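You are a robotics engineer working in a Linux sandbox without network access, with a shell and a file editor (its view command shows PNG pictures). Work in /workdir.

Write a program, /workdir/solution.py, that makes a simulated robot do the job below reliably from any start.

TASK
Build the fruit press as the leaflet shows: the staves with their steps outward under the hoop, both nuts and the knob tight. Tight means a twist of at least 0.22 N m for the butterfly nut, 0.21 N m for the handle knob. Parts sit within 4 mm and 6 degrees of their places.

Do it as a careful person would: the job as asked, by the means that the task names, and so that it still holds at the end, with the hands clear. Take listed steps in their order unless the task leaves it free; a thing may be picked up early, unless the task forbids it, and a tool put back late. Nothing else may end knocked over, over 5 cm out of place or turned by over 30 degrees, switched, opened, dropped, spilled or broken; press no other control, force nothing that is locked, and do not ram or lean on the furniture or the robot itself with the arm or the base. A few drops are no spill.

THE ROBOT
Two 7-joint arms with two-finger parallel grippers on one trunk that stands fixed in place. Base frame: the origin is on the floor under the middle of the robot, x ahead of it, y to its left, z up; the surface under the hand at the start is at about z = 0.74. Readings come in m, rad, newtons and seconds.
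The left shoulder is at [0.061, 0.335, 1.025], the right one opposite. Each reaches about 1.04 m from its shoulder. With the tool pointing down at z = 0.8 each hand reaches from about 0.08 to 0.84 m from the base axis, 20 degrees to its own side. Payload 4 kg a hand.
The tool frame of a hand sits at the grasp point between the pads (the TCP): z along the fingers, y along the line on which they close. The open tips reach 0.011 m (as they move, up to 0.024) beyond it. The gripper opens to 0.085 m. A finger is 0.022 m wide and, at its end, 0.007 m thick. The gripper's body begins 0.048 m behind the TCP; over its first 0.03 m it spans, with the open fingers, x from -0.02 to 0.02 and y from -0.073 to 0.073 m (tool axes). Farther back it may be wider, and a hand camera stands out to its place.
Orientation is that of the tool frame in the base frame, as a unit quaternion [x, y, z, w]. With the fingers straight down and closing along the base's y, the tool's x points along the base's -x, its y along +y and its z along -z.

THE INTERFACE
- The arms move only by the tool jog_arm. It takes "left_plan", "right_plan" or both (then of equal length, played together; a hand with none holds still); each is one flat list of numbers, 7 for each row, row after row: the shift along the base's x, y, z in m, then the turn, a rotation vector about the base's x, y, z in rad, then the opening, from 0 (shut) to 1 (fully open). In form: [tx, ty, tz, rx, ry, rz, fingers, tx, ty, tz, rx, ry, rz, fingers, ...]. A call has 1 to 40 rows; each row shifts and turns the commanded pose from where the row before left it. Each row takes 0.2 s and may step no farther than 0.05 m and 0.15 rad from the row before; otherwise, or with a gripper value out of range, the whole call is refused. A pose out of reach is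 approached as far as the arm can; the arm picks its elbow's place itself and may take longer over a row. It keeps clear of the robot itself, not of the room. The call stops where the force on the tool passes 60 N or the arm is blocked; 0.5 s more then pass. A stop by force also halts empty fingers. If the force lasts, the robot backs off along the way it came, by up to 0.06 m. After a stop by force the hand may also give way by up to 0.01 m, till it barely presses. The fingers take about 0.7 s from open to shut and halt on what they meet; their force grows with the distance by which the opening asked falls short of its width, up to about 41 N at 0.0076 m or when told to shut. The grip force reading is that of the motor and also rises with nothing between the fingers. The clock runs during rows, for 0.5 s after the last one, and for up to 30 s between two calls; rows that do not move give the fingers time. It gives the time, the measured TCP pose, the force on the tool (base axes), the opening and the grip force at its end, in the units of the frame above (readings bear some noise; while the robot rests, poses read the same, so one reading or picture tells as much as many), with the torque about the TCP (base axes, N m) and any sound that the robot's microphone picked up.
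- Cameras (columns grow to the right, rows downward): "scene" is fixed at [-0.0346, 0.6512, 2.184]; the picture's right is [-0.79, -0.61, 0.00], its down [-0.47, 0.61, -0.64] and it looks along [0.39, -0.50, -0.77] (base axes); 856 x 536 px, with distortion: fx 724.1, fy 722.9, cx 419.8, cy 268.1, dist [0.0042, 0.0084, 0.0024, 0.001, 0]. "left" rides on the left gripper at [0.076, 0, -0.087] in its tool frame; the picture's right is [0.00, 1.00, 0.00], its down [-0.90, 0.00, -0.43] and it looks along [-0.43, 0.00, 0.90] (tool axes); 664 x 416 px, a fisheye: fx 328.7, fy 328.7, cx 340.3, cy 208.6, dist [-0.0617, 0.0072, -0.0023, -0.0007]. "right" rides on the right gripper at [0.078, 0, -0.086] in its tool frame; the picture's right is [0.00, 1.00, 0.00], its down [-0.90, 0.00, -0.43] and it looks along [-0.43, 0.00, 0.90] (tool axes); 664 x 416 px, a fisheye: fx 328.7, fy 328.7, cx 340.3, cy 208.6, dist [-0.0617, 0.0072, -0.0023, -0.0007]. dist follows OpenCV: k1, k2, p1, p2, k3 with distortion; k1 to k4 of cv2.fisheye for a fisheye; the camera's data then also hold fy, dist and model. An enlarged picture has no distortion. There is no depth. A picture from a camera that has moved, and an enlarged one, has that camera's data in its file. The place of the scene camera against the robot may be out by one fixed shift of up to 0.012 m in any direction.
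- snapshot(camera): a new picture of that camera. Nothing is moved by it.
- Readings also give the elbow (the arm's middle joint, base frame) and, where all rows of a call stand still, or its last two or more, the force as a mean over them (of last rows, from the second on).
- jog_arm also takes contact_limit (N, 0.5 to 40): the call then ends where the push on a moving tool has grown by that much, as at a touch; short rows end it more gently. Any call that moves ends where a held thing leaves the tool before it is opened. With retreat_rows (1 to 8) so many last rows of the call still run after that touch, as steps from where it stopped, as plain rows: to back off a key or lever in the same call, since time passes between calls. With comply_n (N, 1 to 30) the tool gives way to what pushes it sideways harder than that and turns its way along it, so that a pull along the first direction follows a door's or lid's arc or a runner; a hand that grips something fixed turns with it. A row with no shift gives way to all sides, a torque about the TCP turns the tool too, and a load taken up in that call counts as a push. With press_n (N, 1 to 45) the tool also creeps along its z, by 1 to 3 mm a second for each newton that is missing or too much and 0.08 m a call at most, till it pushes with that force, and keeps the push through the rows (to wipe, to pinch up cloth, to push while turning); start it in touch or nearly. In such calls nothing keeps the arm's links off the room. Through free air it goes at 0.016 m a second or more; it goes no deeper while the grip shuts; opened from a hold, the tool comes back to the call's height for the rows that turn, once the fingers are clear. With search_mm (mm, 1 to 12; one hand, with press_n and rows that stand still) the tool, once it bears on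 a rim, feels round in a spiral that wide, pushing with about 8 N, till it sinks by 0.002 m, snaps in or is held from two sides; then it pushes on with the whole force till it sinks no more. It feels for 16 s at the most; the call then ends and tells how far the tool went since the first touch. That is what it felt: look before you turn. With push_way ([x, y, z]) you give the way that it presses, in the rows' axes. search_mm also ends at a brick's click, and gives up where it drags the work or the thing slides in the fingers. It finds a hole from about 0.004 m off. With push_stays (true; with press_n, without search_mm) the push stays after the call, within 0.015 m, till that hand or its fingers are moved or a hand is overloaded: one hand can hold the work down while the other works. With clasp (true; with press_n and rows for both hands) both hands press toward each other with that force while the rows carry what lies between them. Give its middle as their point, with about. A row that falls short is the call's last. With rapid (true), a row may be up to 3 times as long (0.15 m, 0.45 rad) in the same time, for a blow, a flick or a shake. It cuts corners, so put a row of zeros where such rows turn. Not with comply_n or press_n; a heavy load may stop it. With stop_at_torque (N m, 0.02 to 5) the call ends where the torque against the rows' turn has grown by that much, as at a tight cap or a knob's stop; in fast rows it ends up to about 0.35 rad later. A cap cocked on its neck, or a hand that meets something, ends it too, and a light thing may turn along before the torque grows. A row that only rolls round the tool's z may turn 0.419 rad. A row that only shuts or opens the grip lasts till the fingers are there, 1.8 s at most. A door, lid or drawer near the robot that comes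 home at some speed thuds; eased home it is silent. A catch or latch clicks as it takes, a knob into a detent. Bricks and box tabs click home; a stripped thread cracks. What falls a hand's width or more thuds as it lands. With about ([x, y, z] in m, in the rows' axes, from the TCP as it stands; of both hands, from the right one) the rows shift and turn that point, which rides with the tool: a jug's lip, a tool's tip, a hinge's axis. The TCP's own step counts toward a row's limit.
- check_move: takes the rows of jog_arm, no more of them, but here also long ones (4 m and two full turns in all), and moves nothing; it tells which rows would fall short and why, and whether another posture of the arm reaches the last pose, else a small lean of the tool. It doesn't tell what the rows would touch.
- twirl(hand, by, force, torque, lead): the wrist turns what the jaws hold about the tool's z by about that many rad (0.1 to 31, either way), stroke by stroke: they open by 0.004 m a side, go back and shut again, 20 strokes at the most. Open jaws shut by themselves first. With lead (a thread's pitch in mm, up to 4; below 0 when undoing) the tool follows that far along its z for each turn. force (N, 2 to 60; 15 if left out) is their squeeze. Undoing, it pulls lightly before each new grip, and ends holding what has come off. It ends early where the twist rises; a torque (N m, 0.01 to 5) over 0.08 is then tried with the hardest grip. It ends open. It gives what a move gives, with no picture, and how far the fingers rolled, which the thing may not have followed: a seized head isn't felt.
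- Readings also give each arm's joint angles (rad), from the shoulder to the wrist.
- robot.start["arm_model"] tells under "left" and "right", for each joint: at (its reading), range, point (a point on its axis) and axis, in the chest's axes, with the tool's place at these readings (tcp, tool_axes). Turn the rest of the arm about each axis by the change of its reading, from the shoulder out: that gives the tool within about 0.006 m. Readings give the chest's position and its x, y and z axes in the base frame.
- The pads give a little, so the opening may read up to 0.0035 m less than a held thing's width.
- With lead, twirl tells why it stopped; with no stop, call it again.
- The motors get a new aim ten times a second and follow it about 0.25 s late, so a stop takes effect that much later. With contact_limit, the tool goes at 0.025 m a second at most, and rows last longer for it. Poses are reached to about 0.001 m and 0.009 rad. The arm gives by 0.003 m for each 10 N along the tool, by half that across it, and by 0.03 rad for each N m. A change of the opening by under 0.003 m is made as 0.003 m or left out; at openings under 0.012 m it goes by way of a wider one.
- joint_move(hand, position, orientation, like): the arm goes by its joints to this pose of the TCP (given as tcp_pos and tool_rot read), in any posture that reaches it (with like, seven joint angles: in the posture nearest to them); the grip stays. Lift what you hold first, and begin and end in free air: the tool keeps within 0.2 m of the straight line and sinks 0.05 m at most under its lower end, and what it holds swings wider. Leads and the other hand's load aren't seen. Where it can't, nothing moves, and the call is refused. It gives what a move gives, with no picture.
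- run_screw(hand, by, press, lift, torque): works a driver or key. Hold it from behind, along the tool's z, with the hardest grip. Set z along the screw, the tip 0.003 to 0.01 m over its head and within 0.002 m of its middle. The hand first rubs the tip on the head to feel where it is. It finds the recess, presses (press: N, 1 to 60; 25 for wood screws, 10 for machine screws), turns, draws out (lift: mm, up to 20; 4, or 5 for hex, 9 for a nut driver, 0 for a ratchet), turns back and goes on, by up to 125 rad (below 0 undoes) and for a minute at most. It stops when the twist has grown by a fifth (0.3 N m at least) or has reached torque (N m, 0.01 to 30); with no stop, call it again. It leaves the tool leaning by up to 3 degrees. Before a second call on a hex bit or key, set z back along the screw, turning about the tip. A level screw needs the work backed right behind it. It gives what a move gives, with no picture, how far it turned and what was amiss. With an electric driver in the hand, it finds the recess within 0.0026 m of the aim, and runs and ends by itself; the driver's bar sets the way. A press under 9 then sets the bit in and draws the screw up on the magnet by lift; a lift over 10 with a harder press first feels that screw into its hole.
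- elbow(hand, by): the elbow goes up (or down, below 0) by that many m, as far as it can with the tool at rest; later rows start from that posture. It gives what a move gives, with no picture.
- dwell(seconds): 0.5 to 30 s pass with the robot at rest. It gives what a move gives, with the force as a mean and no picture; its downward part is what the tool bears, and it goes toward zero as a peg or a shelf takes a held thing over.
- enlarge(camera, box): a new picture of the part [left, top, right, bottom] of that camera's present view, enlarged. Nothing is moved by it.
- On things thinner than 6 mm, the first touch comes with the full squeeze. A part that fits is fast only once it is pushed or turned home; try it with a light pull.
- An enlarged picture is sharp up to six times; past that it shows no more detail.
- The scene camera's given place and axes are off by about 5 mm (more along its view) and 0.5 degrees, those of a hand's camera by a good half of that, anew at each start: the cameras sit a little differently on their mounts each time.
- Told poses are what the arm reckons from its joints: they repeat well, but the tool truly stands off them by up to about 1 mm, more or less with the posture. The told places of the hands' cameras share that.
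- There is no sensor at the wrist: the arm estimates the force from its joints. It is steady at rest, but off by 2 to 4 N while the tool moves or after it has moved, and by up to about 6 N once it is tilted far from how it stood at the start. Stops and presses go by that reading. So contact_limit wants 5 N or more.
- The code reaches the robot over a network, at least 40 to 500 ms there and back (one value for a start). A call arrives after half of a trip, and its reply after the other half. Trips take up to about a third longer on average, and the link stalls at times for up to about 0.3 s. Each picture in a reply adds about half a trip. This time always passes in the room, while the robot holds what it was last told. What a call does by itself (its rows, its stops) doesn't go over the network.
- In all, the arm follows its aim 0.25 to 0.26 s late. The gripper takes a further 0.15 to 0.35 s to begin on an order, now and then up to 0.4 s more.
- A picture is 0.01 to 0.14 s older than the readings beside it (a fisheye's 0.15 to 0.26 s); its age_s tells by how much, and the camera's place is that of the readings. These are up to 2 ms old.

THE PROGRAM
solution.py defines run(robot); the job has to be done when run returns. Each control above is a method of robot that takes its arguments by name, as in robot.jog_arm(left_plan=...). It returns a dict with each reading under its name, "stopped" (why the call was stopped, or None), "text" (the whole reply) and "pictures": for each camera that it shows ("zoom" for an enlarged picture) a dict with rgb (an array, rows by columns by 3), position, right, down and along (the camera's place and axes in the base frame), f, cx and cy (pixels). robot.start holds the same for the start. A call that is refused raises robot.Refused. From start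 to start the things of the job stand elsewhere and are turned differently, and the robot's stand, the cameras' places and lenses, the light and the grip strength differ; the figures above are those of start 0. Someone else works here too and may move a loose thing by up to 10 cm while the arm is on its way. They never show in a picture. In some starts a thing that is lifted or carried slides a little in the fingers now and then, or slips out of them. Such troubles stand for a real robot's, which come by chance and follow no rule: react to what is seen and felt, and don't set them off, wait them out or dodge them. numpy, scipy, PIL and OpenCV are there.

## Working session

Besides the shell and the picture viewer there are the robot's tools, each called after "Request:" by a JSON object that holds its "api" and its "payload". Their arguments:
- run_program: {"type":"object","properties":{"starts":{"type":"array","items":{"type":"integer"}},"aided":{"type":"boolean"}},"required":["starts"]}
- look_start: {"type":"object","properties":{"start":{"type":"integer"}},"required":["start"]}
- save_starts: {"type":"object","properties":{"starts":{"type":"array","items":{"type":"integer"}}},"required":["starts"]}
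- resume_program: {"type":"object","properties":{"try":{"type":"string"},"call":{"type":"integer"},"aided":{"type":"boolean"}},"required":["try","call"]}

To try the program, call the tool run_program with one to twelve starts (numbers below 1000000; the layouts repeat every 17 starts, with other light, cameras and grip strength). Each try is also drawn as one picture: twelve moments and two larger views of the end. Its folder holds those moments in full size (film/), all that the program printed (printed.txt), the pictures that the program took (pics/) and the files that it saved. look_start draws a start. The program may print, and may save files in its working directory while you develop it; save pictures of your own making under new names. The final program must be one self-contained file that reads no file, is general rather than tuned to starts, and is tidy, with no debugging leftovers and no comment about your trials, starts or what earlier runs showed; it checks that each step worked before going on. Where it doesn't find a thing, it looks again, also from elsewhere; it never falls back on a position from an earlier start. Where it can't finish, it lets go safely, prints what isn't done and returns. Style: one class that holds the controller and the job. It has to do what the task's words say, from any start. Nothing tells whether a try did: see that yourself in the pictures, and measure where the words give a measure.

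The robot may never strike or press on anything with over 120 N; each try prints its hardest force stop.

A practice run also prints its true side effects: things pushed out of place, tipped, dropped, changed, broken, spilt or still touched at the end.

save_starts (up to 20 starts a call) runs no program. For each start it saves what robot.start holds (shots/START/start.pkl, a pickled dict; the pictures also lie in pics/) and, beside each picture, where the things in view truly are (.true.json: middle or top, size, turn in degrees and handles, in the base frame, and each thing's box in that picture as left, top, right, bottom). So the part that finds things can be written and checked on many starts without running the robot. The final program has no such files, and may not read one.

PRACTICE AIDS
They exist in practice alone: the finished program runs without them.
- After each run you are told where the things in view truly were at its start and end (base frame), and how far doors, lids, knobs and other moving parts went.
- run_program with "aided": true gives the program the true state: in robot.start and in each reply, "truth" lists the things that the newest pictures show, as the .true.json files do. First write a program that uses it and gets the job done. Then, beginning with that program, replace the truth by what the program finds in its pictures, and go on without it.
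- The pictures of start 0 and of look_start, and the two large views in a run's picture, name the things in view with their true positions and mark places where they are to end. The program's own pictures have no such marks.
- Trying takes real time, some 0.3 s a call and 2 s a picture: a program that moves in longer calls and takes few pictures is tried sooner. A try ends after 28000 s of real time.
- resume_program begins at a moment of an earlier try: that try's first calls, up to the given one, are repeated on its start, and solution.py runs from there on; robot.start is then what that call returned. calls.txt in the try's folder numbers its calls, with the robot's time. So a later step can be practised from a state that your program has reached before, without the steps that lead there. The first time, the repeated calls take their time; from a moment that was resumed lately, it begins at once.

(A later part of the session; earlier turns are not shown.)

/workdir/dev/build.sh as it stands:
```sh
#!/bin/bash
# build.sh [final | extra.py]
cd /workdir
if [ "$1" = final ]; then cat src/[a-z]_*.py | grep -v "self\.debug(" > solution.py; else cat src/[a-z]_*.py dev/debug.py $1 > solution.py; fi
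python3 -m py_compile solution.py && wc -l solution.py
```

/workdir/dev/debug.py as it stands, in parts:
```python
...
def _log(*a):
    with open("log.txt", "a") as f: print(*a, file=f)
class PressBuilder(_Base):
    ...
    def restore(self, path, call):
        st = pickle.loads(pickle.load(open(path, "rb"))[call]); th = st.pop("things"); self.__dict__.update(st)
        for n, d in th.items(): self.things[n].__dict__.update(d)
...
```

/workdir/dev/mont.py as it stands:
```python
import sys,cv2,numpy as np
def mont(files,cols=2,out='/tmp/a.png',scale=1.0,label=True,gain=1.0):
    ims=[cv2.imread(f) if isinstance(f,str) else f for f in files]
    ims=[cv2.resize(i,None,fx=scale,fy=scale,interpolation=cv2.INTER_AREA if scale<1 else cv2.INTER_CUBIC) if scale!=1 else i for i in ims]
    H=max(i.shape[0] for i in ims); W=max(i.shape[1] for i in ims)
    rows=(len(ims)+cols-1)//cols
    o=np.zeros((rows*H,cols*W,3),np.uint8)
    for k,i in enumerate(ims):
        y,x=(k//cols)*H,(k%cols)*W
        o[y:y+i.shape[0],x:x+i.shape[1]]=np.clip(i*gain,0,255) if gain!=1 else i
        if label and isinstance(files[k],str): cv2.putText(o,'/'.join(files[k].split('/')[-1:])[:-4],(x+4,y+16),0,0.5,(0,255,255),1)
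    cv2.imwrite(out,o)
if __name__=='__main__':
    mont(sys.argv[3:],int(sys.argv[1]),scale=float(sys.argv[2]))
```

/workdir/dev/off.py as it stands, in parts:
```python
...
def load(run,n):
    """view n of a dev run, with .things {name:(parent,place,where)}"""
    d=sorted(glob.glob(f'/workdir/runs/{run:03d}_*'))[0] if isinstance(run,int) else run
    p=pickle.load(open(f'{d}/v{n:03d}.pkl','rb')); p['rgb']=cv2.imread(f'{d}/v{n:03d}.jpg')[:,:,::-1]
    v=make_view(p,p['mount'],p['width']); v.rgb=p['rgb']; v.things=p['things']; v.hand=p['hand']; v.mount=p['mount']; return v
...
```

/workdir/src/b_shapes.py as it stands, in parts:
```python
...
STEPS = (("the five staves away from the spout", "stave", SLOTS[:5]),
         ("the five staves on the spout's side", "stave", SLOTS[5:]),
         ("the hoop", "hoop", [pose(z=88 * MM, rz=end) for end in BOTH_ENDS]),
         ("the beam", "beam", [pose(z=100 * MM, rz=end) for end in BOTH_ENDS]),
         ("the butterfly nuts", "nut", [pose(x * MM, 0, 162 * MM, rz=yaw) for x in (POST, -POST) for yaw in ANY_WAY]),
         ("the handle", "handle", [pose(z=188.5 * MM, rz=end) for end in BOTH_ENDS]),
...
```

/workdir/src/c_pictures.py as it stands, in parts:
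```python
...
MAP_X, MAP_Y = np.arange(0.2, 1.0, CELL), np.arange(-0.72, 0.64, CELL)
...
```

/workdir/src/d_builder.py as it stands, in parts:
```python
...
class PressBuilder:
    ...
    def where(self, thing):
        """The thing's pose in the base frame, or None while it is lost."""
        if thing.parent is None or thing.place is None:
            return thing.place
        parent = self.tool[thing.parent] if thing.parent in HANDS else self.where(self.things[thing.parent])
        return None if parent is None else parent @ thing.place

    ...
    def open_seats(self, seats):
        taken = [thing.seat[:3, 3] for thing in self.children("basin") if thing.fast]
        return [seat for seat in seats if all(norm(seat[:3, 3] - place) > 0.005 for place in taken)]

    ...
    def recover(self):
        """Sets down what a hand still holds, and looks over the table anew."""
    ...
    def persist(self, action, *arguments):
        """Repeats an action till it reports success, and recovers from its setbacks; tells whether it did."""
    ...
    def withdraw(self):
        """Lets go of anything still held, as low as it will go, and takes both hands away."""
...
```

```bash
cd /workdir; cat > dev/x.py <<'EOF'
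def MAIN(b):
    p = b.robot.start["left_tcp_pos"]
    run, call = ("049_start133", 82) if p[1] > 0.2 else ("049_start140", 191)
    b.restore(f"/workdir/runs/{run}/states.pkl", call)
    b.robot.start.setdefault("arm_model", pickle.load(open("/workdir/shots/0/start.pkl", "rb"))["arm_model"])
    b.reading.setdefault("chest position", [0, 0, 1.0247])
    b.berth = b.things["basin"].place[:2, 3]
    b.tabletop = (MAP_X > b.table_edge + 0.004)[:, None] & (np.abs(MAP_Y) < 0.55)
    lost = [t for t in b.things.values() if t.kind == "stave" and b.where(t) is None]
    _log("lost", [t.name for t in lost])
    b.unsettled = True
    b.recover()
    for t in b.things.values():
        if t.kind == "stave" and not t.fast and t not in lost: t.fast = True
    seats = b.open_seats(STEPS[0][2]) or b.open_seats(STEPS[1][2])
    b.persist(b.advance, "stave", seats)
    b.withdraw()
EOF
sed -i 's/and t not in lost/and t.name not in [l.name for l in lost]/' dev/x.py; dev/build.sh dev/x.py
```

```text
1868 solution.py
```

Request:
{"api": "resume_program", "payload": {"try": "049_start133", "call": 82}}

```text
start 133: the program ran to its end; ended at 306 s after 73 calls; force stops 0; side effects: none; picture: runs/050_start133/film.png
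truly, at the start (base frame, m): press basin middle [0.446, -0.074, 0.829], turned 128.0 degrees; stave middle [0.516, 0.259, 0.796], turned 68.0 degrees; stave middle [0.502, 0.225, 0.796], turned 68.0 degrees; stave middle [0.488, 0.192, 0.796], turned 68.0 degrees; stave middle [0.475, 0.159, 0.796], turned 68.0 degrees; stave middle [0.461, 0.125, 0.796], turned 68.0 degrees; stave middle [0.595, 0.284, 0.796], turned 90.0 degrees; stave middle [0.595, 0.248, 0.796], turned 90.0 degrees; stave middle [0.595, 0.212, 0.796], turned 90.0 degrees; stave middle [0.595, 0.176, 0.796], turned 90.0 degrees; stave middle [0.594, 0.14, 0.796], turned 90.0 degrees; hoop middle [0.714, 0.006, 0.748], turned -169.0 degrees; press beam middle [0.717, -0.305, 0.796], turned 98.0 degrees; press handle middle [0.541, -0.369, 0.746], turned -65.0 degrees; butterfly nut middle [0.394, -0.311, 0.75], turned 158.0 degrees; butterfly nut middle [0.635, -0.149, 0.75], turned -12.0 degrees
truly, at the end (base frame, m): press basin middle [0.446, -0.074, 0.829], turned 128.0 degrees; stave middle [0.39, -0.117, 0.8], turned 127.0 degrees; stave middle [0.379, -0.085, 0.8], turned 92.0 degrees; stave middle [0.488, 0.192, 0.796], turned 68.0 degrees; stave middle [0.474, 0.159, 0.796], turned 68.0 degrees; stave middle [0.461, 0.125, 0.796], turned 68.0 degrees; stave middle [0.419, -0.137, 0.8], turned 164.0 degrees; stave middle [0.595, 0.248, 0.796], turned 90.0 degrees; stave middle [0.594, 0.212, 0.796], turned 90.0 degrees; stave middle [0.594, 0.176, 0.796], turned 90.0 degrees; stave middle [0.594, 0.14, 0.796], turned 90.0 degrees; hoop middle [0.714, 0.006, 0.748], turned -169.0 degrees; press beam middle [0.717, -0.305, 0.796], turned 98.0 degrees; press handle middle [0.541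, -0.369, 0.746], turned -65.0 degrees; butterfly nut middle [0.394, -0.311, 0.75], turned 158.0 degrees; butterfly nut middle [0.635, -0.149, 0.75], turned -12.0 degrees
```

Request:
{"api": "resume_program", "payload": {"try": "049_start140", "call": 191}}

```text
start 140: the program ran to its end; ended at 509 s after 71 calls; force stops 0; side effects: none; picture: runs/051_start140/film.png
truly, at the start (base frame, m): press basin middle [0.611, 0.045, 0.829], turned -1.0 degrees; stave middle [0.561, 0.411, 0.796], turned 90.0 degrees; stave middle [0.562, 0.375, 0.796], turned 90.0 degrees; stave middle [0.562, 0.339, 0.796], turned 90.0 degrees; stave middle [0.562, 0.303, 0.796], turned 90.0 degrees; stave middle [0.562, 0.267, 0.796], turned 90.0 degrees; stave middle [0.655, 0.353, 0.796], turned 128.0 degrees; stave middle [0.678, 0.325, 0.796], turned 128.0 degrees; stave middle [0.7, 0.297, 0.796], turned 128.0 degrees; stave middle [0.722, 0.269, 0.796], turned 128.0 degrees; stave middle [0.745, 0.24, 0.796], turned 128.0 degrees; hoop middle [0.443, 0.286, 0.748], turned -20.0 degrees; press beam middle [0.621, -0.237, 0.796], turned -80.0 degrees; press handle middle [0.827, -0.183, 0.746], turned 125.0 degrees; butterfly nut middle [0.478, -0.401, 0.75], turned 39.0 degrees; butterfly nut middle [0.477, -0.099, 0.75], turned -151.0 degrees
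truly, at the end (base frame, m): press basin middle [0.55, 0.0, 0.829], turned -6.0 degrees; stave middle [0.561, 0.411, 0.796], turned 90.0 degrees; stave middle [0.562, 0.375, 0.796], turned 90.0 degrees; stave middle [0.562, 0.339, 0.796], turned 90.0 degrees; stave middle [0.562, 0.303, 0.796], turned 90.0 degrees; stave middle [0.562, 0.267, 0.796], turned 90.0 degrees; stave middle [0.523, 0.063, 0.8], turned 30.0 degrees; stave middle [0.605, 0.027, 0.8], turned -78.0 degrees; stave middle [0.588, 0.057, 0.8], turned -42.0 degrees; stave middle [0.689, 0.225, 0.755], turned 138.0 degrees; stave middle [0.501, 0.038, 0.8], turned 67.0 degrees; hoop middle [0.443, 0.286, 0.748], turned -20.0 degrees; press beam middle [0.621, -0.237, 0.796], turned -80.0 degrees; press handle middle [0.827, -0.183, 0.746], turned 125.0 degrees; butterfly nut middle [0.478, -0.401, 0.75], turned 39.0 degrees; butterfly nut middle [0.477, -0.099, 0.75], turned -151.0 degrees
```

```bash
cd /workdir; for r in 050_start133 051_start140; do grep -n "ANYHOW\|SETBACK\|FIT\|seat\| fit stave\|STOP" runs/$r/log.txt | cut -c1-150; done
```

```text
22:    ANYHOW stave 5 [0.52  0.339 0.748] [0.84 0.84 0.78 0.71 0.7 ] [ 0.52   0.39   0.746 -0.003  2.22  -2.219]
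27:    v13 fit stave 5+0 ag 0.89 n 143 d [-0.1 -0.1  0.6 -0.  -0.   0. ]
29:    v14 fit stave 5+0 ag 0.86 n 143 d [-0.1 -0.1 -0.1 -0.  -0.7 -0. ]
31:    v15 fit stave 5+0 ag 1.00 n 122 d [-0.1  0.1 -0.3 -0.  -1.3 -0. ]
36:    v16 fit stave 5+0 ag 0.83 n 110 d [ 0.3 -0.   0.4  0.2  2.9 -0.3]
37:    v16 fit stave 5+0 ag 0.88 n 110 d [ 0.4 -0.1  0.3  0.1 13.4  0. ]
39:#45 t259 jog_a l n9 {'contact_limit': 6} [0.5099, 0.4196, 0.7906] F [0.6, -2.6, -0.4] w 0.0281 q -0.7 1.0 0.1 1.8 -1.2 1.1 -0.3 el 1.26 STOP in row
42:    v17 fit stave 5+0 ag 0.71 n 143 d [ 0.7  2.  -0.3 -0.  -0.2 -5.2]
43:    FIT stave 5 left 0.2
46:    v18 fit stave 5+0 ag 0.85 n 121 d [ 0.5 -1.1 -0.1 -0.1 -0.1  0.6]
47:    v18 fit stave 5+0 ag 0.86 n 121 d [ 0.  -0.  -0.  -0.4 -0.3 -0. ]
48:    v18 fit stave 5+0 ag 0.59 n 121 d [-0.   0.  -0.  -1.   0.2 -0.2]
50:    v19 fit stave 5+0 ag 0.89 n 178 d [ 0.2 -0.1 -0.3 -0.3 -0.2  3.8]
56:    v20 fit stave 5+0 ag 0.57 n 165 d [ 0.1  0.   0.   1.3 -0.1 -0.5]
57:    v20 fit stave 5+0 ag 0.76 n 165 d [ 0.5  0.   0.6  1.3 -1.5 -0.1]
60:    v21 fit stave 5+0 ag 0.72 n 165 d [ 0.  -0.1 -0.   1.8  1.9 -1.1]
61:    v21 fit stave 5+0 ag 0.75 n 165 d [ 0.1 -0.1 -0.8  2.4  5.3 -1.5]
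71:    v22 fit stave 5+0 ag 0.90 n 158 d [-0.   0.   0.  -1.1 -1.   3.6]
72:    v22 fit stave 5+0 ag 0.86 n 158 d [-0.1  0.2  0.6  0.2 -5.6  8.6]
73:    seat stave 5 0.9 [-0.   0.   0.  -1.1 -1.   3.6]
20:    ANYHOW stave 4 [ 0.512 -0.255  0.751] [0.69 0.69 0.68 0.59 0.59] [ 0.488 -0.209  0.746 -0.47   1.951 -1.931]
25:    v13 fit stave 4+0 ag 0.89 n 143 d [ 0.4 -0.2  0.1 -0.  -1.8  0. ]
27:    v14 fit stave 4+0 ag 0.88 n 143 d [-0.  -0.2  0.7 -0.   0.1 -0. ]
29:    v15 fit stave 4+0 ag 1.00 n 124 d [ 0.   0.  -0.2  0.   0.2 -0. ]
34:    v16 fit stave 4+0 ag 0.73 n 112 d [-0.1 -0.1 -0.1  0.3 -0.7  0.1]
35:    v16 fit stave 4+0 ag 0.88 n 112 d [-1.  -0.   0.7  0.3 -8.6 -0.4]
37:#43 t462 jog_a r n9 {'contact_limit': 6} [0.4808, -0.2105, 0.7912] F [2.6, -0.3, 0.9] w 0.0281 q 0.5 1.0 -0.5 1.8 1.3 1.4 0.2 el 1.24 STOP in row 6
40:    v17 fit stave 4+0 ag 0.88 n 143 d [ 0.6  0.4 -0.1 -0.   0.2 -2.8]
41:    FIT stave 4 right 0.3
44:    v18 fit stave 4+0 ag 0.82 n 117 d [ -0.3  -1.5  -0.1  -0.   -0.  -14.2]
45:    v18 fit stave 4+0 ag 0.81 n 117 d [ 0.  -0.  -0.  -0.3 -0.1 -0.1]
46:    v18 fit stave 4+0 ag 0.49 n 119 d [-0.   0.1 -0.  -1.  -0.1 -0.2]
48:    v19 fit stave 4+0 ag 0.84 n 178 d [ 0.5 -0.1 -0.3 -0.5  0.   1.8]
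54:    v20 fit stave 4+0 ag 0.68 n 165 d [ 0.1  0.   0.1  1.8  0.5 -0.4]
55:    v20 fit stave 4+0 ag 0.63 n 165 d [-0.7 -0.   0.5  1.8  8.6 -0.3]
58:    v21 fit stave 4+0 ag 0.67 n 132 d [ 0.1  0.   0.1 -0.3  0.7 -0.3]
59:    v21 fit stave 4+0 ag 0.51 n 131 d [ 0.2 -0.  -0.3  0.6 19.1 -0.6]
69:    v22 fit stave 4+0 ag 0.88 n 122 d [ 0.  -0.   0.  -0.4  4.7 -0.1]
70:    v22 fit stave 4+0 ag 0.86 n 122 d [ 0.  -0.1  0.2 -0.8  4.3 -1. ]
71:    seat stave 4 0.88 [ 0.  -0.   0.  -0.4  4.7 -0.1]
```

```bash
cd /workdir/dev; (python3 sim.py 0 1 2 3 4 5 6 7 8 > /tmp/s0.txt 2>&1 & python3 sim.py 9 10 11 12 13 14 15 16 > /tmp/s1.txt 2>&1; wait); cat /tmp/s0.txt /tmp/s1.txt | grep -c "press is built"; cat /tmp/s0.txt /tmp/s1.txt | grep -v "press is built" | grep -i "setback\|not done\|error" ; cd ..; dev/build.sh final; awk 'length>120' solution.py | wc -l; cp solution.py /tmp/solution_050.py; dev/build.sh
```

```text
17
1780 solution.py
0
1851 solution.py
```

Request:
{"api": "run_program", "payload": {"starts": [146,147,148,149,150,151,152,153,154,155,156,157]}}

```text
start 146: the program ran to its end; ended at 1406 s after 510 calls; force stops 0; side effects: none; picture: runs/052_start146/film.png
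truly, at the start (base frame, m): press basin middle [0.636, -0.042, 0.829], turned -42.0 degrees; stave middle [0.575, 0.373, 0.796], turned 90.0 degrees; stave middle [0.575, 0.337, 0.796], turned 90.0 degrees; stave middle [0.575, 0.301, 0.796], turned 90.0 degrees; stave middle [0.575, 0.265, 0.796], turned 90.0 degrees; stave middle [0.574, 0.229, 0.796], turned 90.0 degrees; stave middle [0.744, 0.34, 0.796], turned 65.0 degrees; stave middle [0.729, 0.307, 0.796], turned 65.0 degrees; stave middle [0.714, 0.274, 0.796], turned 65.0 degrees; stave middle [0.699, 0.242, 0.796], turned 65.0 degrees; stave middle [0.683, 0.209, 0.796], turned 65.0 degrees; hoop middle [0.454, 0.349, 0.748], turned 163.0 degrees; press beam middle [0.809, -0.333, 0.796], turned 24.0 degrees; press handle middle [0.65, -0.337, 0.746], turned 94.0 degrees; butterfly nut middle [0.417, -0.047, 0.75], turned 57.0 degrees; butterfly nut middle [0.41, -0.275, 0.75], turned -159.0 degrees
truly, at the end (base frame, m): press basin middle [0.57, -0.011, 0.829], turned -49.0 degrees; stave middle [0.535, 0.028, 0.8], turned 59.0 degrees; stave middle [0.63, -0.029, 0.8], turned -121.0 degrees; stave middle [0.561, 0.051, 0.8], turned 23.0 degrees; stave middle [0.624, 0.036, 0.8], turned -50.0 degrees; stave middle [0.595, 0.054, 0.8], turned -13.0 degrees; stave middle [0.54, -0.037, 0.8], turned 131.0 degrees; stave middle [0.569, -0.054, 0.8], turned 167.0 degrees; stave middle [0.527, -0.005, 0.8], turned 95.0 degrees; hoop middle [0.583, -0.001, 0.837], turned 131.0 degrees; press beam middle [0.582, 0.0, 0.896], turned 131.0 degrees; press handle middle [0.582, 0.0, 0.935], turned 131.0 degrees; butterfly nut middle [0.646, -0.075, 0.912], turned 86.0 degrees; handle knob middle [0.582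, 0.0, 0.951], turned -1.0 degrees; stave block middle [0.575, 0.302, 0.75], turned -91.0 degrees
Setback: the beam left the fingers.
The press is built.

start 147: the program ran to its end; ended at 1399 s after 525 calls; force stops 0; side effects: none; picture: runs/052_start147/film.png
truly, at the start (base frame, m): press basin middle [0.627, -0.104, 0.829], turned 94.0 degrees; stave middle [0.567, 0.21, 0.796], turned 93.0 degrees; stave middle [0.569, 0.174, 0.796], turned 93.0 degrees; stave middle [0.57, 0.138, 0.796], turned 93.0 degrees; stave middle [0.572, 0.102, 0.796], turned 93.0 degrees; stave middle [0.574, 0.066, 0.796], turned 93.0 degrees; stave middle [0.689, 0.272, 0.796], turned 73.0 degrees; stave middle [0.678, 0.238, 0.796], turned 73.0 degrees; stave middle [0.668, 0.203, 0.796], turned 73.0 degrees; stave middle [0.658, 0.169, 0.796], turned 73.0 degrees; stave middle [0.648, 0.134, 0.796], turned 73.0 degrees; hoop middle [0.432, 0.207, 0.748], turned -82.0 degrees; press beam middle [0.547, -0.454, 0.796], turned 57.0 degrees; press handle middle [0.423, -0.244, 0.746], turned 88.0 degrees; butterfly nut middle [0.38, -0.148, 0.75], turned 168.0 degrees; butterfly nut middle [0.738, -0.333, 0.75], turned -96.0 degrees
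truly, at the end (base frame, m): press basin middle [0.504, -0.079, 0.829], turned 93.0 degrees; stave middle [0.509, -0.132, 0.8], turned -159.0 degrees; stave middle [0.503, -0.026, 0.8], turned -14.0 degrees; stave middle [0.531, -0.045, 0.8], turned -51.0 degrees; stave middle [0.536, -0.11, 0.8], turned -122.0 degrees; stave middle [0.544, -0.076, 0.8], turned -87.0 degrees; stave middle [0.446, -0.115, 0.8], turned 129.0 degrees; stave middle [0.475, -0.134, 0.8], turned 165.0 degrees; stave middle [0.434, -0.083, 0.8], turned 93.0 degrees; stave middle [0.442, -0.05, 0.8], turned 58.0 degrees; stave middle [0.469, -0.028, 0.8], turned 21.0 degrees; hoop middle [0.49, -0.08, 0.837], turned -87.0 degrees; press beam middle [0.49, -0.08, 0.896], turned 93.0 degrees; press handle middle [0.489, -0.08, 0.935], turned 94.0 degrees; butterfly nut middle [0.495, -0.178, 0.912], turned 80.0 degrees; butterfly nut middle [0.483, 0.018, 0.912], turned -86.0 degrees
Setback: the handle is not where it was.
The press is built.

start 148: the program ran to its end; ended at 1354 s after 494 calls; force stops 0; side effects: none; picture: runs/052_start148/film.png
truly, at the start (base frame, m): press basin middle [0.629, 0.022, 0.829], turned 3.0 degrees; stave middle [0.584, 0.376, 0.796], turned 84.0 degrees; stave middle [0.58, 0.34, 0.796], turned 84.0 degrees; stave middle [0.577, 0.305, 0.796], turned 84.0 degrees; stave middle [0.573, 0.269, 0.796], turned 84.0 degrees; stave middle [0.569, 0.233, 0.796], turned 84.0 degrees; stave middle [0.649, 0.419, 0.796], turned 92.0 degrees; stave middle [0.651, 0.383, 0.796], turned 92.0 degrees; stave middle [0.652, 0.347, 0.796], turned 92.0 degrees; stave middle [0.653, 0.311, 0.796], turned 92.0 degrees; stave middle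 [0.654, 0.275, 0.796], turned 92.0 degrees; hoop middle [0.422, 0.339, 0.748], turned 134.0 degrees; press beam middle [0.648, -0.247, 0.796], turned -94.0 degrees; press handle middle [0.513, -0.333, 0.746], turned 104.0 degrees; butterfly nut middle [0.405, 0.119, 0.75], turned 96.0 degrees; butterfly nut middle [0.477, -0.138, 0.75], turned -90.0 degrees
truly, at the end (base frame, m): press basin middle [0.54, -0.016, 0.829], turned -4.0 degrees; stave middle [0.489, 0.019, 0.8], turned 68.0 degrees; stave middle [0.537, -0.056, 0.8], turned 176.0 degrees; stave middle [0.571, -0.048, 0.8], turned -148.0 degrees; stave middle [0.511, 0.046, 0.8], turned 33.0 degrees; stave middle [0.544, 0.055, 0.8], turned -4.0 degrees; stave middle [0.505, -0.043, 0.8], turned 140.0 degrees; stave middle [0.487, -0.014, 0.8], turned 104.0 degrees; stave middle [0.592, -0.021, 0.8], turned -112.0 degrees; stave middle [0.595, 0.013, 0.8], turned -76.0 degrees; stave middle [0.576, 0.042, 0.8], turned -40.0 degrees; hoop middle [0.541, 0.0, 0.837], turned 176.0 degrees; press beam middle [0.541, -0.001, 0.896], turned 177.0 degrees; press handle middle [0.54, -0.001, 0.935], turned 176.0 degrees; butterfly nut middle [0.443, 0.005, 0.912], turned 29.0 degrees; butterfly nut middle [0.639, -0.007, 0.912], turned -93.0 degrees
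The press is built.

start 149: the program ran to its end; ended at 1553 s after 526 calls; force stops 0; side effects: none; picture: runs/052_start149/film.png
truly, at the start (base frame, m): press basin middle [0.656, 0.001, 0.829], turned 8.0 degrees; stave middle [0.69, 0.355, 0.796], turned 73.0 degrees; stave middle [0.68, 0.321, 0.796], turned 73.0 degrees; stave middle [0.669, 0.286, 0.796], turned 73.0 degrees; stave middle [0.659, 0.252, 0.796], turned 73.0 degrees; stave middle [0.649, 0.217, 0.796], turned 73.0 degrees; stave middle [0.753, 0.318, 0.796], turned 88.0 degrees; stave middle [0.752, 0.282, 0.796], turned 88.0 degrees; stave middle [0.75, 0.246, 0.796], turned 88.0 degrees; stave middle [0.748, 0.21, 0.796], turned 88.0 degrees; stave middle [0.747, 0.174, 0.796], turned 88.0 degrees; hoop middle [0.524, 0.303, 0.748], turned -160.0 degrees; press beam middle [0.779, -0.317, 0.796], turned 104.0 degrees; press handle middle [0.477, -0.103, 0.746], turned -113.0 degrees; butterfly nut middle [0.485, 0.034, 0.75], turned 124.0 degrees; butterfly nut middle [0.664, -0.193, 0.75], turned 22.0 degrees
truly, at the end (base frame, m): press basin middle [0.558, -0.045, 0.829], turned 1.0 degrees; stave middle [0.526, -0.075, 0.8], turned 145.0 degrees; stave middle [0.505, -0.048, 0.8], turned 109.0 degrees; stave middle [0.559, -0.085, 0.8], turned -179.0 degrees; stave middle [0.591, -0.074, 0.8], turned -142.0 degrees; stave middle [0.611, -0.045, 0.8], turned -107.0 degrees; stave middle [0.524, 0.014, 0.8], turned 37.0 degrees; stave middle [0.505, -0.014, 0.8], turned 73.0 degrees; stave middle [0.61, -0.011, 0.8], turned -71.0 degrees; stave middle [0.556, 0.026, 0.8], turned 2.0 degrees; stave middle [0.589, 0.016, 0.8], turned -34.0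 degrees; hoop middle [0.558, -0.03, 0.837], turned -179.0 degrees; press beam middle [0.557, -0.03, 0.896], turned 1.0 degrees; press handle middle [0.558, -0.03, 0.935], turned -179.0 degrees; butterfly nut middle [0.656, -0.027, 0.912], turned -87.0 degrees; butterfly nut middle [0.46, -0.032, 0.912], turned 90.0 degrees
Setback: the nut 1 is not where it was.
The press is built.

start 150: the program ran to its end; ended at 1638 s after 487 calls; force stops 0; side effects: none; picture: runs/052_start150/film.png
truly, at the start (base frame, m): press basin middle [0.446, -0.074, 0.829], turned 128.0 degrees; stave middle [0.516, 0.259, 0.796], turned 68.0 degrees; stave middle [0.502, 0.225, 0.796], turned 68.0 degrees; stave middle [0.488, 0.192, 0.796], turned 68.0 degrees; stave middle [0.475, 0.159, 0.796], turned 68.0 degrees; stave middle [0.461, 0.125, 0.796], turned 68.0 degrees; stave middle [0.595, 0.284, 0.796], turned 90.0 degrees; stave middle [0.595, 0.248, 0.796], turned 90.0 degrees; stave middle [0.595, 0.212, 0.796], turned 90.0 degrees; stave middle [0.595, 0.176, 0.796], turned 90.0 degrees; stave middle [0.594, 0.14, 0.796], turned 90.0 degrees; hoop middle [0.714, 0.006, 0.748], turned -169.0 degrees; press beam middle [0.717, -0.305, 0.796], turned 98.0 degrees; press handle middle [0.541, -0.369, 0.746], turned -65.0 degrees; butterfly nut middle [0.394, -0.311, 0.75], turned 158.0 degrees; butterfly nut middle [0.635, -0.149, 0.75], turned -12.0 degrees
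truly, at the end (base frame, m): press basin middle [0.446, -0.074, 0.829], turned 128.0 degrees; stave middle [0.391, -0.117, 0.8], turned 128.0 degrees; stave middle [0.379, -0.085, 0.8], turned 92.0 degrees; stave middle [0.415, -0.031, 0.8], turned 20.0 degrees; stave middle [0.48, -0.114, 0.8], turned -124.0 degrees; stave middle [0.49, -0.082, 0.8], turned -88.0 degrees; stave middle [0.419, -0.137, 0.8], turned 164.0 degrees; stave middle [0.453, -0.136, 0.8], turned -160.0 degrees; stave middle [0.388, -0.052, 0.8], turned 56.0 degrees; stave middle [0.45, -0.03, 0.8], turned -16.0 degrees; stave middle [0.478, -0.05, 0.8], turned -52.0 degrees; hoop middle [0.435, -0.084, 0.837], turned -53.0 degrees; press beam middle [0.435, -0.083, 0.896], turned 128.0 degrees; press handle middle [0.436, -0.084, 0.935], turned -53.0 degrees; butterfly nut middle [0.494, -0.161, 0.912], turned 86.0 degrees; butterfly nut middle [0.374, -0.006, 0.912], turned -66.0 degrees
The press is built.

start 151: the program ran to its end; ended at 1448 s after 479 calls; force stops 0; side effects: none; picture: runs/052_start151/film.png
truly, at the start (base frame, m): press basin middle [0.6, -0.011, 0.829], turned -119.0 degrees; stave middle [0.629, 0.318, 0.796], turned 87.0 degrees; stave middle [0.627, 0.282, 0.796], turned 87.0 degrees; stave middle [0.625, 0.246, 0.796], turned 87.0 degrees; stave middle [0.623, 0.21, 0.796], turned 87.0 degrees; stave middle [0.62, 0.174, 0.796], turned 87.0 degrees; stave middle [0.705, 0.353, 0.796], turned 95.0 degrees; stave middle [0.708, 0.317, 0.796], turned 95.0 degrees; stave middle [0.711, 0.281, 0.796], turned 95.0 degrees; stave middle [0.714, 0.245, 0.796], turned 95.0 degrees; stave middle [0.717, 0.21, 0.796], turned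 95.0 degrees; hoop middle [0.481, 0.271, 0.748], turned -50.0 degrees; press beam middle [0.685, -0.283, 0.796], turned 7.0 degrees; press handle middle [0.416, -0.29, 0.746], turned 90.0 degrees; butterfly nut middle [0.473, -0.418, 0.75], turned -84.0 degrees; butterfly nut middle [0.417, 0.094, 0.75], turned 120.0 degrees
truly, at the end (base frame, m): press basin middle [0.536, -0.023, 0.829], turned -123.0 degrees; stave middle [0.535, -0.084, 0.8], turned 165.0 degrees; stave middle [0.605, -0.028, 0.8], turned -87.0 degrees; stave middle [0.569, -0.083, 0.8], turned -159.0 degrees; stave middle [0.503, -0.001, 0.8], turned 57.0 degrees; stave middle [0.564, 0.022, 0.8], turned -14.0 degrees; stave middle [0.592, 0.004, 0.8], turned -51.0 degrees; stave middle [0.596, -0.061, 0.8], turned -124.0 degrees; stave middle [0.506, -0.066, 0.8], turned 129.0 degrees; stave middle [0.53, 0.021, 0.8], turned 21.0 degrees; stave middle [0.494, -0.034, 0.8], turned 93.0 degrees; hoop middle [0.55, -0.03, 0.837], turned -123.0 degrees; press beam middle [0.549, -0.031, 0.896], turned 57.0 degrees; press handle middle [0.55, -0.031, 0.935], turned 57.0 degrees; butterfly nut middle [0.496, -0.113, 0.912], turned 86.0 degrees; handle knob middle [0.549, -0.031, 0.951], turned 72.0 degrees
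The press is built.

start 152: the program ran to its end; ended at 1554 s after 475 calls; force stops 0; side effects: none; picture: runs/052_start152/film.png
truly, at the start (base frame, m): press basin middle [0.455, -0.052, 0.829], turned 83.0 degrees; stave middle [0.584, 0.294, 0.796], turned 89.0 degrees; stave middle [0.584, 0.258, 0.796], turned 89.0 degrees; stave middle [0.583, 0.222, 0.796], turned 89.0 degrees; stave middle [0.583, 0.186, 0.796], turned 89.0 degrees; stave middle [0.582, 0.15, 0.796], turned 89.0 degrees; stave middle [0.669, 0.253, 0.796], turned 87.0 degrees; stave middle [0.667, 0.217, 0.796], turned 87.0 degrees; stave middle [0.665, 0.181, 0.796], turned 87.0 degrees; stave middle [0.663, 0.145, 0.796], turned 87.0 degrees; stave middle [0.661, 0.109, 0.796], turned 87.0 degrees; hoop middle [0.437, 0.2, 0.748], turned 114.0 degrees; press beam middle [0.729, -0.364, 0.796], turned -160.0 degrees; press handle middle [0.518, -0.326, 0.746], turned -94.0 degrees; butterfly nut middle [0.702, -0.045, 0.75], turned 137.0 degrees; butterfly nut middle [0.46, -0.246, 0.75], turned 104.0 degrees
truly, at the end (base frame, m): press basin middle [0.455, -0.052, 0.829], turned 83.0 degrees; stave middle [0.391, -0.077, 0.8], turned 118.0 degrees; stave middle [0.385, -0.043, 0.8], turned 83.0 degrees; stave middle [0.48, -0.088, 0.8], turned -133.0 degrees; stave middle [0.489, -0.024, 0.8], turned -61.0 degrees; stave middle [0.464, 0.0, 0.8], turned -25.0 degrees; stave middle [0.416, -0.101, 0.8], turned 155.0 degrees; stave middle [0.399, -0.012, 0.8], turned 47.0 degrees; stave middle [0.45, -0.105, 0.8], turned -169.0 degrees; stave middle [0.495, -0.057, 0.8], turned -97.0 degrees; stave middle [0.429, 0.004, 0.8], turned 11.0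 degrees; hoop middle [0.44, -0.05, 0.837], turned 82.0 degrees; press beam middle [0.44, -0.05, 0.896], turned 83.0 degrees; press handle middle [0.44, -0.05, 0.935], turned -97.0 degrees; butterfly nut middle [0.427, -0.148, 0.912], turned 84.0 degrees; handle knob middle [0.44, -0.05, 0.951], turned 68.0 degrees
The press is built.

start 153: the program ran to its end; ended at 1469 s after 495 calls; force stops 0; side effects: none; picture: runs/052_start153/film.png
truly, at the start (base frame, m): press basin middle [0.688, -0.178, 0.829], turned 15.0 degrees; stave middle [0.64, 0.198, 0.796], turned 92.0 degrees; stave middle [0.641, 0.162, 0.796], turned 92.0 degrees; stave middle [0.643, 0.126, 0.796], turned 92.0 degrees; stave middle [0.644, 0.09, 0.796], turned 92.0 degrees; stave middle [0.645, 0.054, 0.796], turned 92.0 degrees; stave middle [0.759, 0.131, 0.796], turned 68.0 degrees; stave middle [0.746, 0.097, 0.796], turned 68.0 degrees; stave middle [0.732, 0.064, 0.796], turned 68.0 degrees; stave middle [0.719, 0.031, 0.796], turned 68.0 degrees; stave middle [0.705, -0.003, 0.796], turned 68.0 degrees; hoop middle [0.491, 0.076, 0.748], turned 110.0 degrees; press beam middle [0.738, -0.487, 0.796], turned 110.0 degrees; press handle middle [0.547, -0.416, 0.746], turned 138.0 degrees; butterfly nut middle [0.503, -0.245, 0.75], turned -18.0 degrees; butterfly nut middle [0.604, -0.573, 0.75], turned -132.0 degrees
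truly, at the end (base frame, m): press basin middle [0.518, -0.097, 0.829], turned 19.0 degrees; stave middle [0.457, -0.084, 0.8], turned 91.0 degrees; stave middle [0.469, -0.116, 0.8], turned 127.0 degrees; stave middle [0.496, -0.136, 0.8], turned 163.0 degrees; stave middle [0.531, -0.135, 0.8], turned -161.0 degrees; stave middle [0.558, -0.114, 0.8], turned -124.0 degrees; stave middle [0.495, -0.03, 0.8], turned 19.0 degrees; stave middle [0.467, -0.051, 0.8], turned 55.0 degrees; hoop middle [0.513, -0.083, 0.837], turned -161.0 degrees; press beam middle [0.513, -0.083, 0.896], turned 20.0 degrees; press handle middle [0.513, -0.083, 0.935], turned -161.0 degrees; butterfly nut middle [0.42, -0.115, 0.912], turned -85.0 degrees; handle knob middle [0.513, -0.083, 0.951], turned -89.0 degrees
The press is built.

start 154: the program ran to its end; ended at 1464 s after 492 calls; force stops 0; side effects: none; picture: runs/052_start154/film.png
truly, at the start (base frame, m): press basin middle [0.677, -0.136, 0.829], turned -8.0 degrees; stave middle [0.614, 0.176, 0.796], turned 94.0 degrees; stave middle [0.617, 0.14, 0.796], turned 94.0 degrees; stave middle [0.619, 0.105, 0.796], turned 94.0 degrees; stave middle [0.621, 0.069, 0.796], turned 94.0 degrees; stave middle [0.624, 0.033, 0.796], turned 94.0 degrees; stave middle [0.713, 0.171, 0.796], turned 113.0 degrees; stave middle [0.727, 0.138, 0.796], turned 113.0 degrees; stave middle [0.741, 0.104, 0.796], turned 113.0 degrees; stave middle [0.755, 0.071, 0.796], turned 113.0 degrees; stave middle [0.769, 0.038, 0.796], turned 113.0 degrees; hoop middle [0.484, 0.174, 0.748], turned -150.0 degrees; press beam middle [0.718, -0.392, 0.796], turned 89.0 degrees; press handle middle [0.502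, -0.171, 0.746], turned 82.0 degrees; butterfly nut middle [0.425, -0.342, 0.75], turned 77.0 degrees; butterfly nut middle [0.534, -0.443, 0.75], turned -80.0 degrees
truly, at the end (base frame, m): press basin middle [0.53, -0.085, 0.829], turned -1.0 degrees; stave middle [0.497, -0.114, 0.8], turned 143.0 degrees; stave middle [0.478, -0.086, 0.8], turned 107.0 degrees; stave middle [0.53, -0.125, 0.8], turned 179.0 degrees; stave middle [0.563, -0.115, 0.8], turned -145.0 degrees; stave middle [0.583, -0.087, 0.8], turned -109.0 degrees; stave middle [0.584, -0.053, 0.8], turned -73.0 degrees; stave middle [0.564, -0.025, 0.8], turned -37.0 degrees; stave middle [0.532, -0.014, 0.8], turned -1.0 degrees; stave middle [0.499, -0.024, 0.8], turned 35.0 degrees; stave middle [0.479, -0.051, 0.8], turned 71.0 degrees; hoop middle [0.532, -0.07, 0.837], turned 179.0 degrees; press beam middle [0.531, -0.069, 0.896], turned 180.0 degrees; press handle middle [0.531, -0.069, 0.935], turned -1.0 degrees; butterfly nut middle [0.433, -0.068, 0.912], turned 93.0 degrees; butterfly nut middle [0.629, -0.071, 0.912], turned -90.0 degrees
The press is built.

start 155: the program ran to its end; ended at 1481 s after 490 calls; force stops 0; side effects: none; picture: runs/052_start155/film.png
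truly, at the start (base frame, m): press basin middle [0.61, -0.085, 0.829], turned 161.0 degrees; stave middle [0.642, 0.247, 0.796], turned 83.0 degrees; stave middle [0.638, 0.211, 0.796], turned 83.0 degrees; stave middle [0.634, 0.175, 0.796], turned 83.0 degrees; stave middle [0.629, 0.14, 0.796], turned 83.0 degrees; stave middle [0.625, 0.104, 0.796], turned 83.0 degrees; stave middle [0.726, 0.242, 0.796], turned 93.0 degrees; stave middle [0.728, 0.206, 0.796], turned 93.0 degrees; stave middle [0.73, 0.17, 0.796], turned 93.0 degrees; stave middle [0.732, 0.134, 0.796], turned 93.0 degrees; stave middle [0.734, 0.098, 0.796], turned 93.0 degrees; hoop middle [0.496, 0.15, 0.748], turned -93.0 degrees; press beam middle [0.717, -0.399, 0.796], turned -101.0 degrees; press handle middle [0.55, -0.433, 0.746], turned 140.0 degrees; butterfly nut middle [0.435, -0.468, 0.75], turned -147.0 degrees; butterfly nut middle [0.43, -0.113, 0.75], turned 34.0 degrees
truly, at the end (base frame, m): press basin middle [0.559, -0.031, 0.829], turned 166.0 degrees; stave middle [0.508, -0.017, 0.8], turned 58.0 degrees; stave middle [0.534, 0.005, 0.8], turned 22.0 degrees; stave middle [0.61, -0.043, 0.8], turned -86.0 degrees; stave middle [0.597, -0.011, 0.8], turned -51.0 degrees; stave middle [0.568, 0.007, 0.8], turned -14.0 degrees; stave middle [0.575, -0.098, 0.8], turned -158.0 degrees; stave middle [0.499, -0.05, 0.8], turned 93.0 degrees; stave middle [0.541, -0.1, 0.8], turned 166.0 degrees; stave middle [0.512, -0.082, 0.8], turned 130.0 degrees; hoop middle [0.554, -0.047, 0.837], turned 166.0 degrees; press beam middle [0.554, -0.047, 0.896], turned 165.0 degrees; press handle middle [0.554, -0.047, 0.935], turned 165.0 degrees; butterfly nut middle [0.65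, -0.071, 0.912], turned -86.0 degrees; butterfly nut middle [0.46, -0.022, 0.912], turned 15.0 degrees; handle knob middle [0.554, -0.047, 0.951], turned -148.0 degrees
The press is built.

start 156: the program ran to its end; ended at 1331 s after 497 calls; force stops 0; side effects: none; picture: runs/052_start156/film.png
truly, at the start (base frame, m): press basin middle [0.633, -0.13, 0.829], turned 101.0 degrees; stave middle [0.581, 0.186, 0.796], turned 88.0 degrees; stave middle [0.58, 0.15, 0.796], turned 88.0 degrees; stave middle [0.579, 0.114, 0.796], turned 88.0 degrees; stave middle [0.577, 0.078, 0.796], turned 88.0 degrees; stave middle [0.576, 0.042, 0.796], turned 88.0 degrees; stave middle [0.648, 0.209, 0.796], turned 122.0 degrees; stave middle [0.667, 0.179, 0.796], turned 122.0 degrees; stave middle [0.686, 0.149, 0.796], turned 122.0 degrees; stave middle [0.705, 0.118, 0.796], turned 122.0 degrees; stave middle [0.725, 0.088, 0.796], turned 122.0 degrees; hoop middle [0.444, 0.144, 0.748], turned -90.0 degrees; press beam middle [0.603, -0.445, 0.796], turned 102.0 degrees; press handle middle [0.438, -0.482, 0.746], turned 22.0 degrees; butterfly nut middle [0.434, -0.402, 0.75], turned -76.0 degrees; butterfly nut middle [0.373, -0.085, 0.75], turned -63.0 degrees
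truly, at the end (base frame, m): press basin middle [0.511, -0.099, 0.829], turned 102.0 degrees; stave middle [0.49, -0.158, 0.8], turned 174.0 degrees; stave middle [0.446, -0.08, 0.8], turned 67.0 degrees; stave middle [0.468, -0.054, 0.8], turned 31.0 degrees; stave middle [0.502, -0.047, 0.8], turned -6.0 degrees; stave middle [0.524, -0.15, 0.8], turned -150.0 degrees; stave middle [0.547, -0.125, 0.8], turned -114.0 degrees; stave middle [0.442, -0.114, 0.8], turned 102.0 degrees; stave middle [0.459, -0.143, 0.8], turned 138.0 degrees; hoop middle [0.497, -0.102, 0.837], turned -78.0 degrees; press beam middle [0.496, -0.102, 0.896], turned -78.0 degrees; press handle middle [0.496, -0.102, 0.935], turned 102.0 degrees; butterfly nut middle [0.517, -0.198, 0.912], turned -108.0 degrees; butterfly nut middle [0.476, -0.006, 0.912], turned 104.0 degrees; handle knob middle [0.496, -0.102, 0.951], turned -153.0 degrees
The press is built.

start 157: the program ran to its end; ended at 1573 s after 524 calls; force stops 0; side effects: none; picture: runs/052_start157/film.png
truly, at the start (base frame, m): press basin middle [0.611, 0.045, 0.829], turned -1.0 degrees; stave middle [0.561, 0.411, 0.796], turned 90.0 degrees; stave middle [0.562, 0.375, 0.796], turned 90.0 degrees; stave middle [0.562, 0.339, 0.796], turned 90.0 degrees; stave middle [0.562, 0.303, 0.796], turned 90.0 degrees; stave middle [0.562, 0.267, 0.796], turned 90.0 degrees; stave middle [0.655, 0.353, 0.796], turned 128.0 degrees; stave middle [0.678, 0.325, 0.796], turned 128.0 degrees; stave middle [0.7, 0.297, 0.796], turned 128.0 degrees; stave middle [0.722, 0.269, 0.796], turned 128.0 degrees; stave middle [0.745, 0.24, 0.796], turned 128.0 degrees; hoop middle [0.443, 0.286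, 0.748], turned -20.0 degrees; press beam middle [0.621, -0.237, 0.796], turned -80.0 degrees; press handle middle [0.827, -0.183, 0.746], turned 125.0 degrees; butterfly nut middle [0.478, -0.401, 0.75], turned 39.0 degrees; butterfly nut middle [0.477, -0.099, 0.75], turned -151.0 degrees
truly, at the end (base frame, m): press basin middle [0.5, 0.046, 0.829], turned -9.0 degrees; stave middle [0.463, 0.022, 0.8], turned 135.0 degrees; stave middle [0.493, 0.006, 0.8], turned 171.0 degrees; stave middle [0.447, 0.052, 0.8], turned 99.0 degrees; stave middle [0.527, 0.012, 0.8], turned -153.0 degrees; stave middle [0.552, 0.036, 0.8], turned -117.0 degrees; stave middle [0.542, 0.1, 0.8], turned -45.0 degrees; stave middle [0.477, 0.111, 0.8], turned 27.0 degrees; stave middle [0.557, 0.07, 0.8], turned -81.0 degrees; stave middle [0.511, 0.116, 0.8], turned -10.0 degrees; stave middle [0.453, 0.086, 0.8], turned 63.0 degrees; hoop middle [0.502, 0.061, 0.837], turned -9.0 degrees; press beam middle [0.501, 0.061, 0.896], turned 171.0 degrees; press handle middle [0.502, 0.061, 0.935], turned 171.0 degrees; butterfly nut middle [0.405, 0.077, 0.912], turned 105.0 degrees; butterfly nut middle [0.599, 0.045, 0.912], turned -143.0 degrees
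The press is built.
```

```bash
cd /workdir; grep -H "SETBACK\|FELT\|ANYHOW" runs/052_*/log.txt | cut -c1-190; cat /tmp/n.py | head -30; cat dev/fin.py | head -30
```

```text
runs/052_start146/log.txt:    FELT stave 6 True
runs/052_start146/log.txt:    FELT stave 8 True
runs/052_start146/log.txt:    SETBACK the beam left the fingers
runs/052_start146/log.txt:    ANYHOW beam [ 0.796 -0.346  0.795] [0.92 0.92 0.91 0.91 0.9 ] [ 0.796 -0.345  0.738 -0.    -0.    -2.46 ]
runs/052_start147/log.txt:    FELT stave 5 True
runs/052_start147/log.txt:    FELT stave 1 True
runs/052_start147/log.txt:    FELT stave 9 True
runs/052_start147/log.txt:    FELT stave 7 True
runs/052_start147/log.txt:    SETBACK the handle is not where it was
runs/052_start147/log.txt:    ANYHOW handle [ 0.455 -0.292  0.746] [0.76 0.76 0.76 0.75 0.74] [ 0.454 -0.292  0.74   0.    -0.     1.53 ]
runs/052_start148/log.txt:    FELT stave 1 True
runs/052_start148/log.txt:    FELT stave 5 True
runs/052_start148/log.txt:    FELT stave 9 True
runs/052_start148/log.txt:    FELT stave 4 True
runs/052_start149/log.txt:    SETBACK the nut 1 is not where it was
runs/052_start149/log.txt:    ANYHOW nut 1 [ 0.467 -0.061  0.75 ] [0.65 0.64 0.64 0.32 0.29] [ 0.466 -0.061  0.741 -0.     0.    -0.834]
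runs/052_start150/log.txt:    FELT stave 4 True
runs/052_start150/log.txt:    FELT stave 1 True
runs/052_start150/log.txt:    FELT stave 2 True
runs/052_start150/log.txt:    FELT stave 8 True
runs/052_start151/log.txt:    FELT stave 10 True
runs/052_start151/log.txt:    FELT stave 8 True
runs/052_start151/log.txt:    FELT stave 1 True
runs/052_start152/log.txt:    FELT stave 10 True
runs/052_start152/log.txt:    FELT stave 3 True
runs/052_start152/log.txt:    FELT stave 2 True
runs/052_start152/log.txt:    FELT stave 8 True
runs/052_start156/log.txt:    FELT stave 7 True
runs/052_start156/log.txt:    FELT stave 10 True
runs/052_start156/log.txt:    FELT stave 8 True
runs/052_start157/log.txt:    FELT stave 10 True
runs/052_start157/log.txt:    FELT stave 9 True
runs/052_start157/log.txt:    FELT stave 7 True
import glob,os,shutil,sys
fs=[]
run=sys.argv[1]; show=[int(x) for x in sys.argv[2:]]
for d in sorted(glob.glob(f'runs/{run}_start*'),key=lambda d:int(d.split('start')[1])):
    s=int(d.split('start')[1])
    calls=[l.split() for l in open(d+'/calls.txt') if l[0].isdigit()]
    tw=[(int(c[0]),float(c[1])-float(calls[i-1][1])) for i,c in enumerate(calls) if c[-1]=='twirl']
    if not tw: continue
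    groups=[[tw[0]]]
    for t in tw[1:]:
        (groups[-1].append(t) if t[0]-groups[-1][-1][0]<9 else groups.append([t]))
    print(s,[[round(x[1]) for x in g] for g in groups])
    zooms=sorted(glob.glob(d+'/pics/*_zoom.png')); enl=[int(c[0]) for c in calls if c[-1]=='enlarge']
    if s in show:
      for k,g in enumerate(groups[:2]):
        f=zooms[next(i for i,c in enumerate(enl) if c>g[-1][0])]; o=f'/tmp/n{s}_{k}.png'; shutil.copy(f,o); fs.append(o)
os.system('python3 dev/mont.py 6 0.5 '+' '.join(fs))
"""offline access to the pictures of final-build runs"""
from sim import *
import json,glob
class T(PressBuilder):
    def debug(s,*a): pass
def raw(d,n):
    f=glob.glob(f'{d}/pics/{n:03d}_*.png')[0]; p=json.load(open(f[:-3]+'json')); p['rgb']=cv2.imread(f)[:,:,::-1].copy(); return p
def fview(d,n,mount,width):
    p=raw(d,n); v=make_view(p,mount,width); v.rgb=p['rgb']; return v
def mounts(d):
    ns=sorted(int(f.split('/')[-1][:3]) for f in glob.glob(d+'/pics/???_zoom.png'))[:6]
    b=T(Fake()); it=iter(ns)
    def picture(hand,points=None):
        v=fview(d,next(it),b.mount[hand],FULL_WIDTH); b.tool[hand]=v.tool; return v
    b.picture=picture
    for h in HANDS: b.calibrate(h)
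    return b.mount
```

```bash
cd /workdir; for d in runs/052_*; do echo -n "$d: "; grep -A1 " twirl " $d/log.txt | grep -c "STOP.*torque"; done | tr '\n' ' '; echo; grep -B8 -A1 "SETBACK the beam" runs/052_start146/log.txt | cut -c1-150; ls runs/052_start146/film | tail -4; grep -h "rest \|gap beam" runs/052_*/log.txt | tr -s ' ' | tr '\n' ';'; python3 dev/mont.py 4 0.75 $(for d in runs/052_*; do ls $d/v*.jpg | tail -1; done)
```

```text
runs/052_start146: 6 runs/052_start147: 6 runs/052_start148: 6 runs/052_start149: 6 runs/052_start150: 6 runs/052_start151: 6 runs/052_start152: 6 runs/052_start153: 6 runs/052_start154: 6 runs/052_start155: 6 runs/052_start156: 6 runs/052_start157: 7 
#257 t457 jog_a r n5  [0.7824, -0.3462, 0.908] F [1.0, 0.0, 0.7] w 0.0504 q -0.1 1.0 -0.0 0.7 -0.1 1.2 -2.6 el 1.25 
    v75 fit beam+0 ag 0.92 n 812 d [-0.1 -0.4 -0.9 -0.3  0.7 -0.1]
#259 t459 jog_a r n6  [0.7824, -0.3456, 0.8422] F [0.0, 0.6, 1.6] w 0.05 q -0.1 1.0 -0.1 0.8 -0.0 1.1 -2.6 el 1.24 
    v76 fit beam+0 ag 0.81 n 783 d [ 0.1  0.3 -1.1 -0.2  0.4 -0. ]
#261 t461 jog_a r n3 {'contact_limit': 12} [0.7822, -0.3454, 0.8065] F [0.2, -0.1, 1.0] w 0.0504 q -0.1 1.1 -0.1 0.9 -0.1 1.0 -2.6 el 1.22 
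#262 t463 jog_a r n1  [0.7823, -0.3454, 0.8069] F [-0.4, -0.8, 0.9] w 0.0319 q -0.1 1.1 -0.1 0.9 -0.1 1.0 -2.6 el 1.22 
#263 t464 jog_a r n2  [0.7821, -0.3447, 0.8249] F [0.5, -0.1, -3.8] w 0.0319 q -0.1 1.1 -0.1 0.8 -0.1 1.1 -2.6 el 1.23 
#264 t466 jog_a r n28  [0.7785, -0.3457, 0.9249] F [1.3, 0.5, 0.3] w 0.0 q -0.1 1.0 -0.0 0.7 -0.1 1.3 -2.6 el 1.26 STOP in row 4 (right hand): the hel
    SETBACK the beam left the fingers
#265 t467 jog_a l n1  [0.4204, 0.4799, 1.0799] F [-1.9, -0.3, -0.7] w 0.0265 q -0.0 0.2 0.5 1.6 -0.1 1.4 -1.1 el 1.44 
08_866s.png
09_1057s.png
10_1238s.png
11_1406s.png
 rest 32.5; gap beam -0.9; rest 32.9; gap beam -0.8; rest 33.3; gap beam -0.6; rest 33.5; gap beam -0.6; rest 32.4; gap beam -0.5; rest 32.7; gap beam -0.5; rest 38.2; gap beam 38.2; rest 31.6; gap beam 0.1; rest 33.1; gap beam -0.8; rest 32.3; gap beam -0.8; rest 32.3; gap beam -0.1; rest 32.5; gap beam -0.4; rest 33.1; gap beam -0.8;
```

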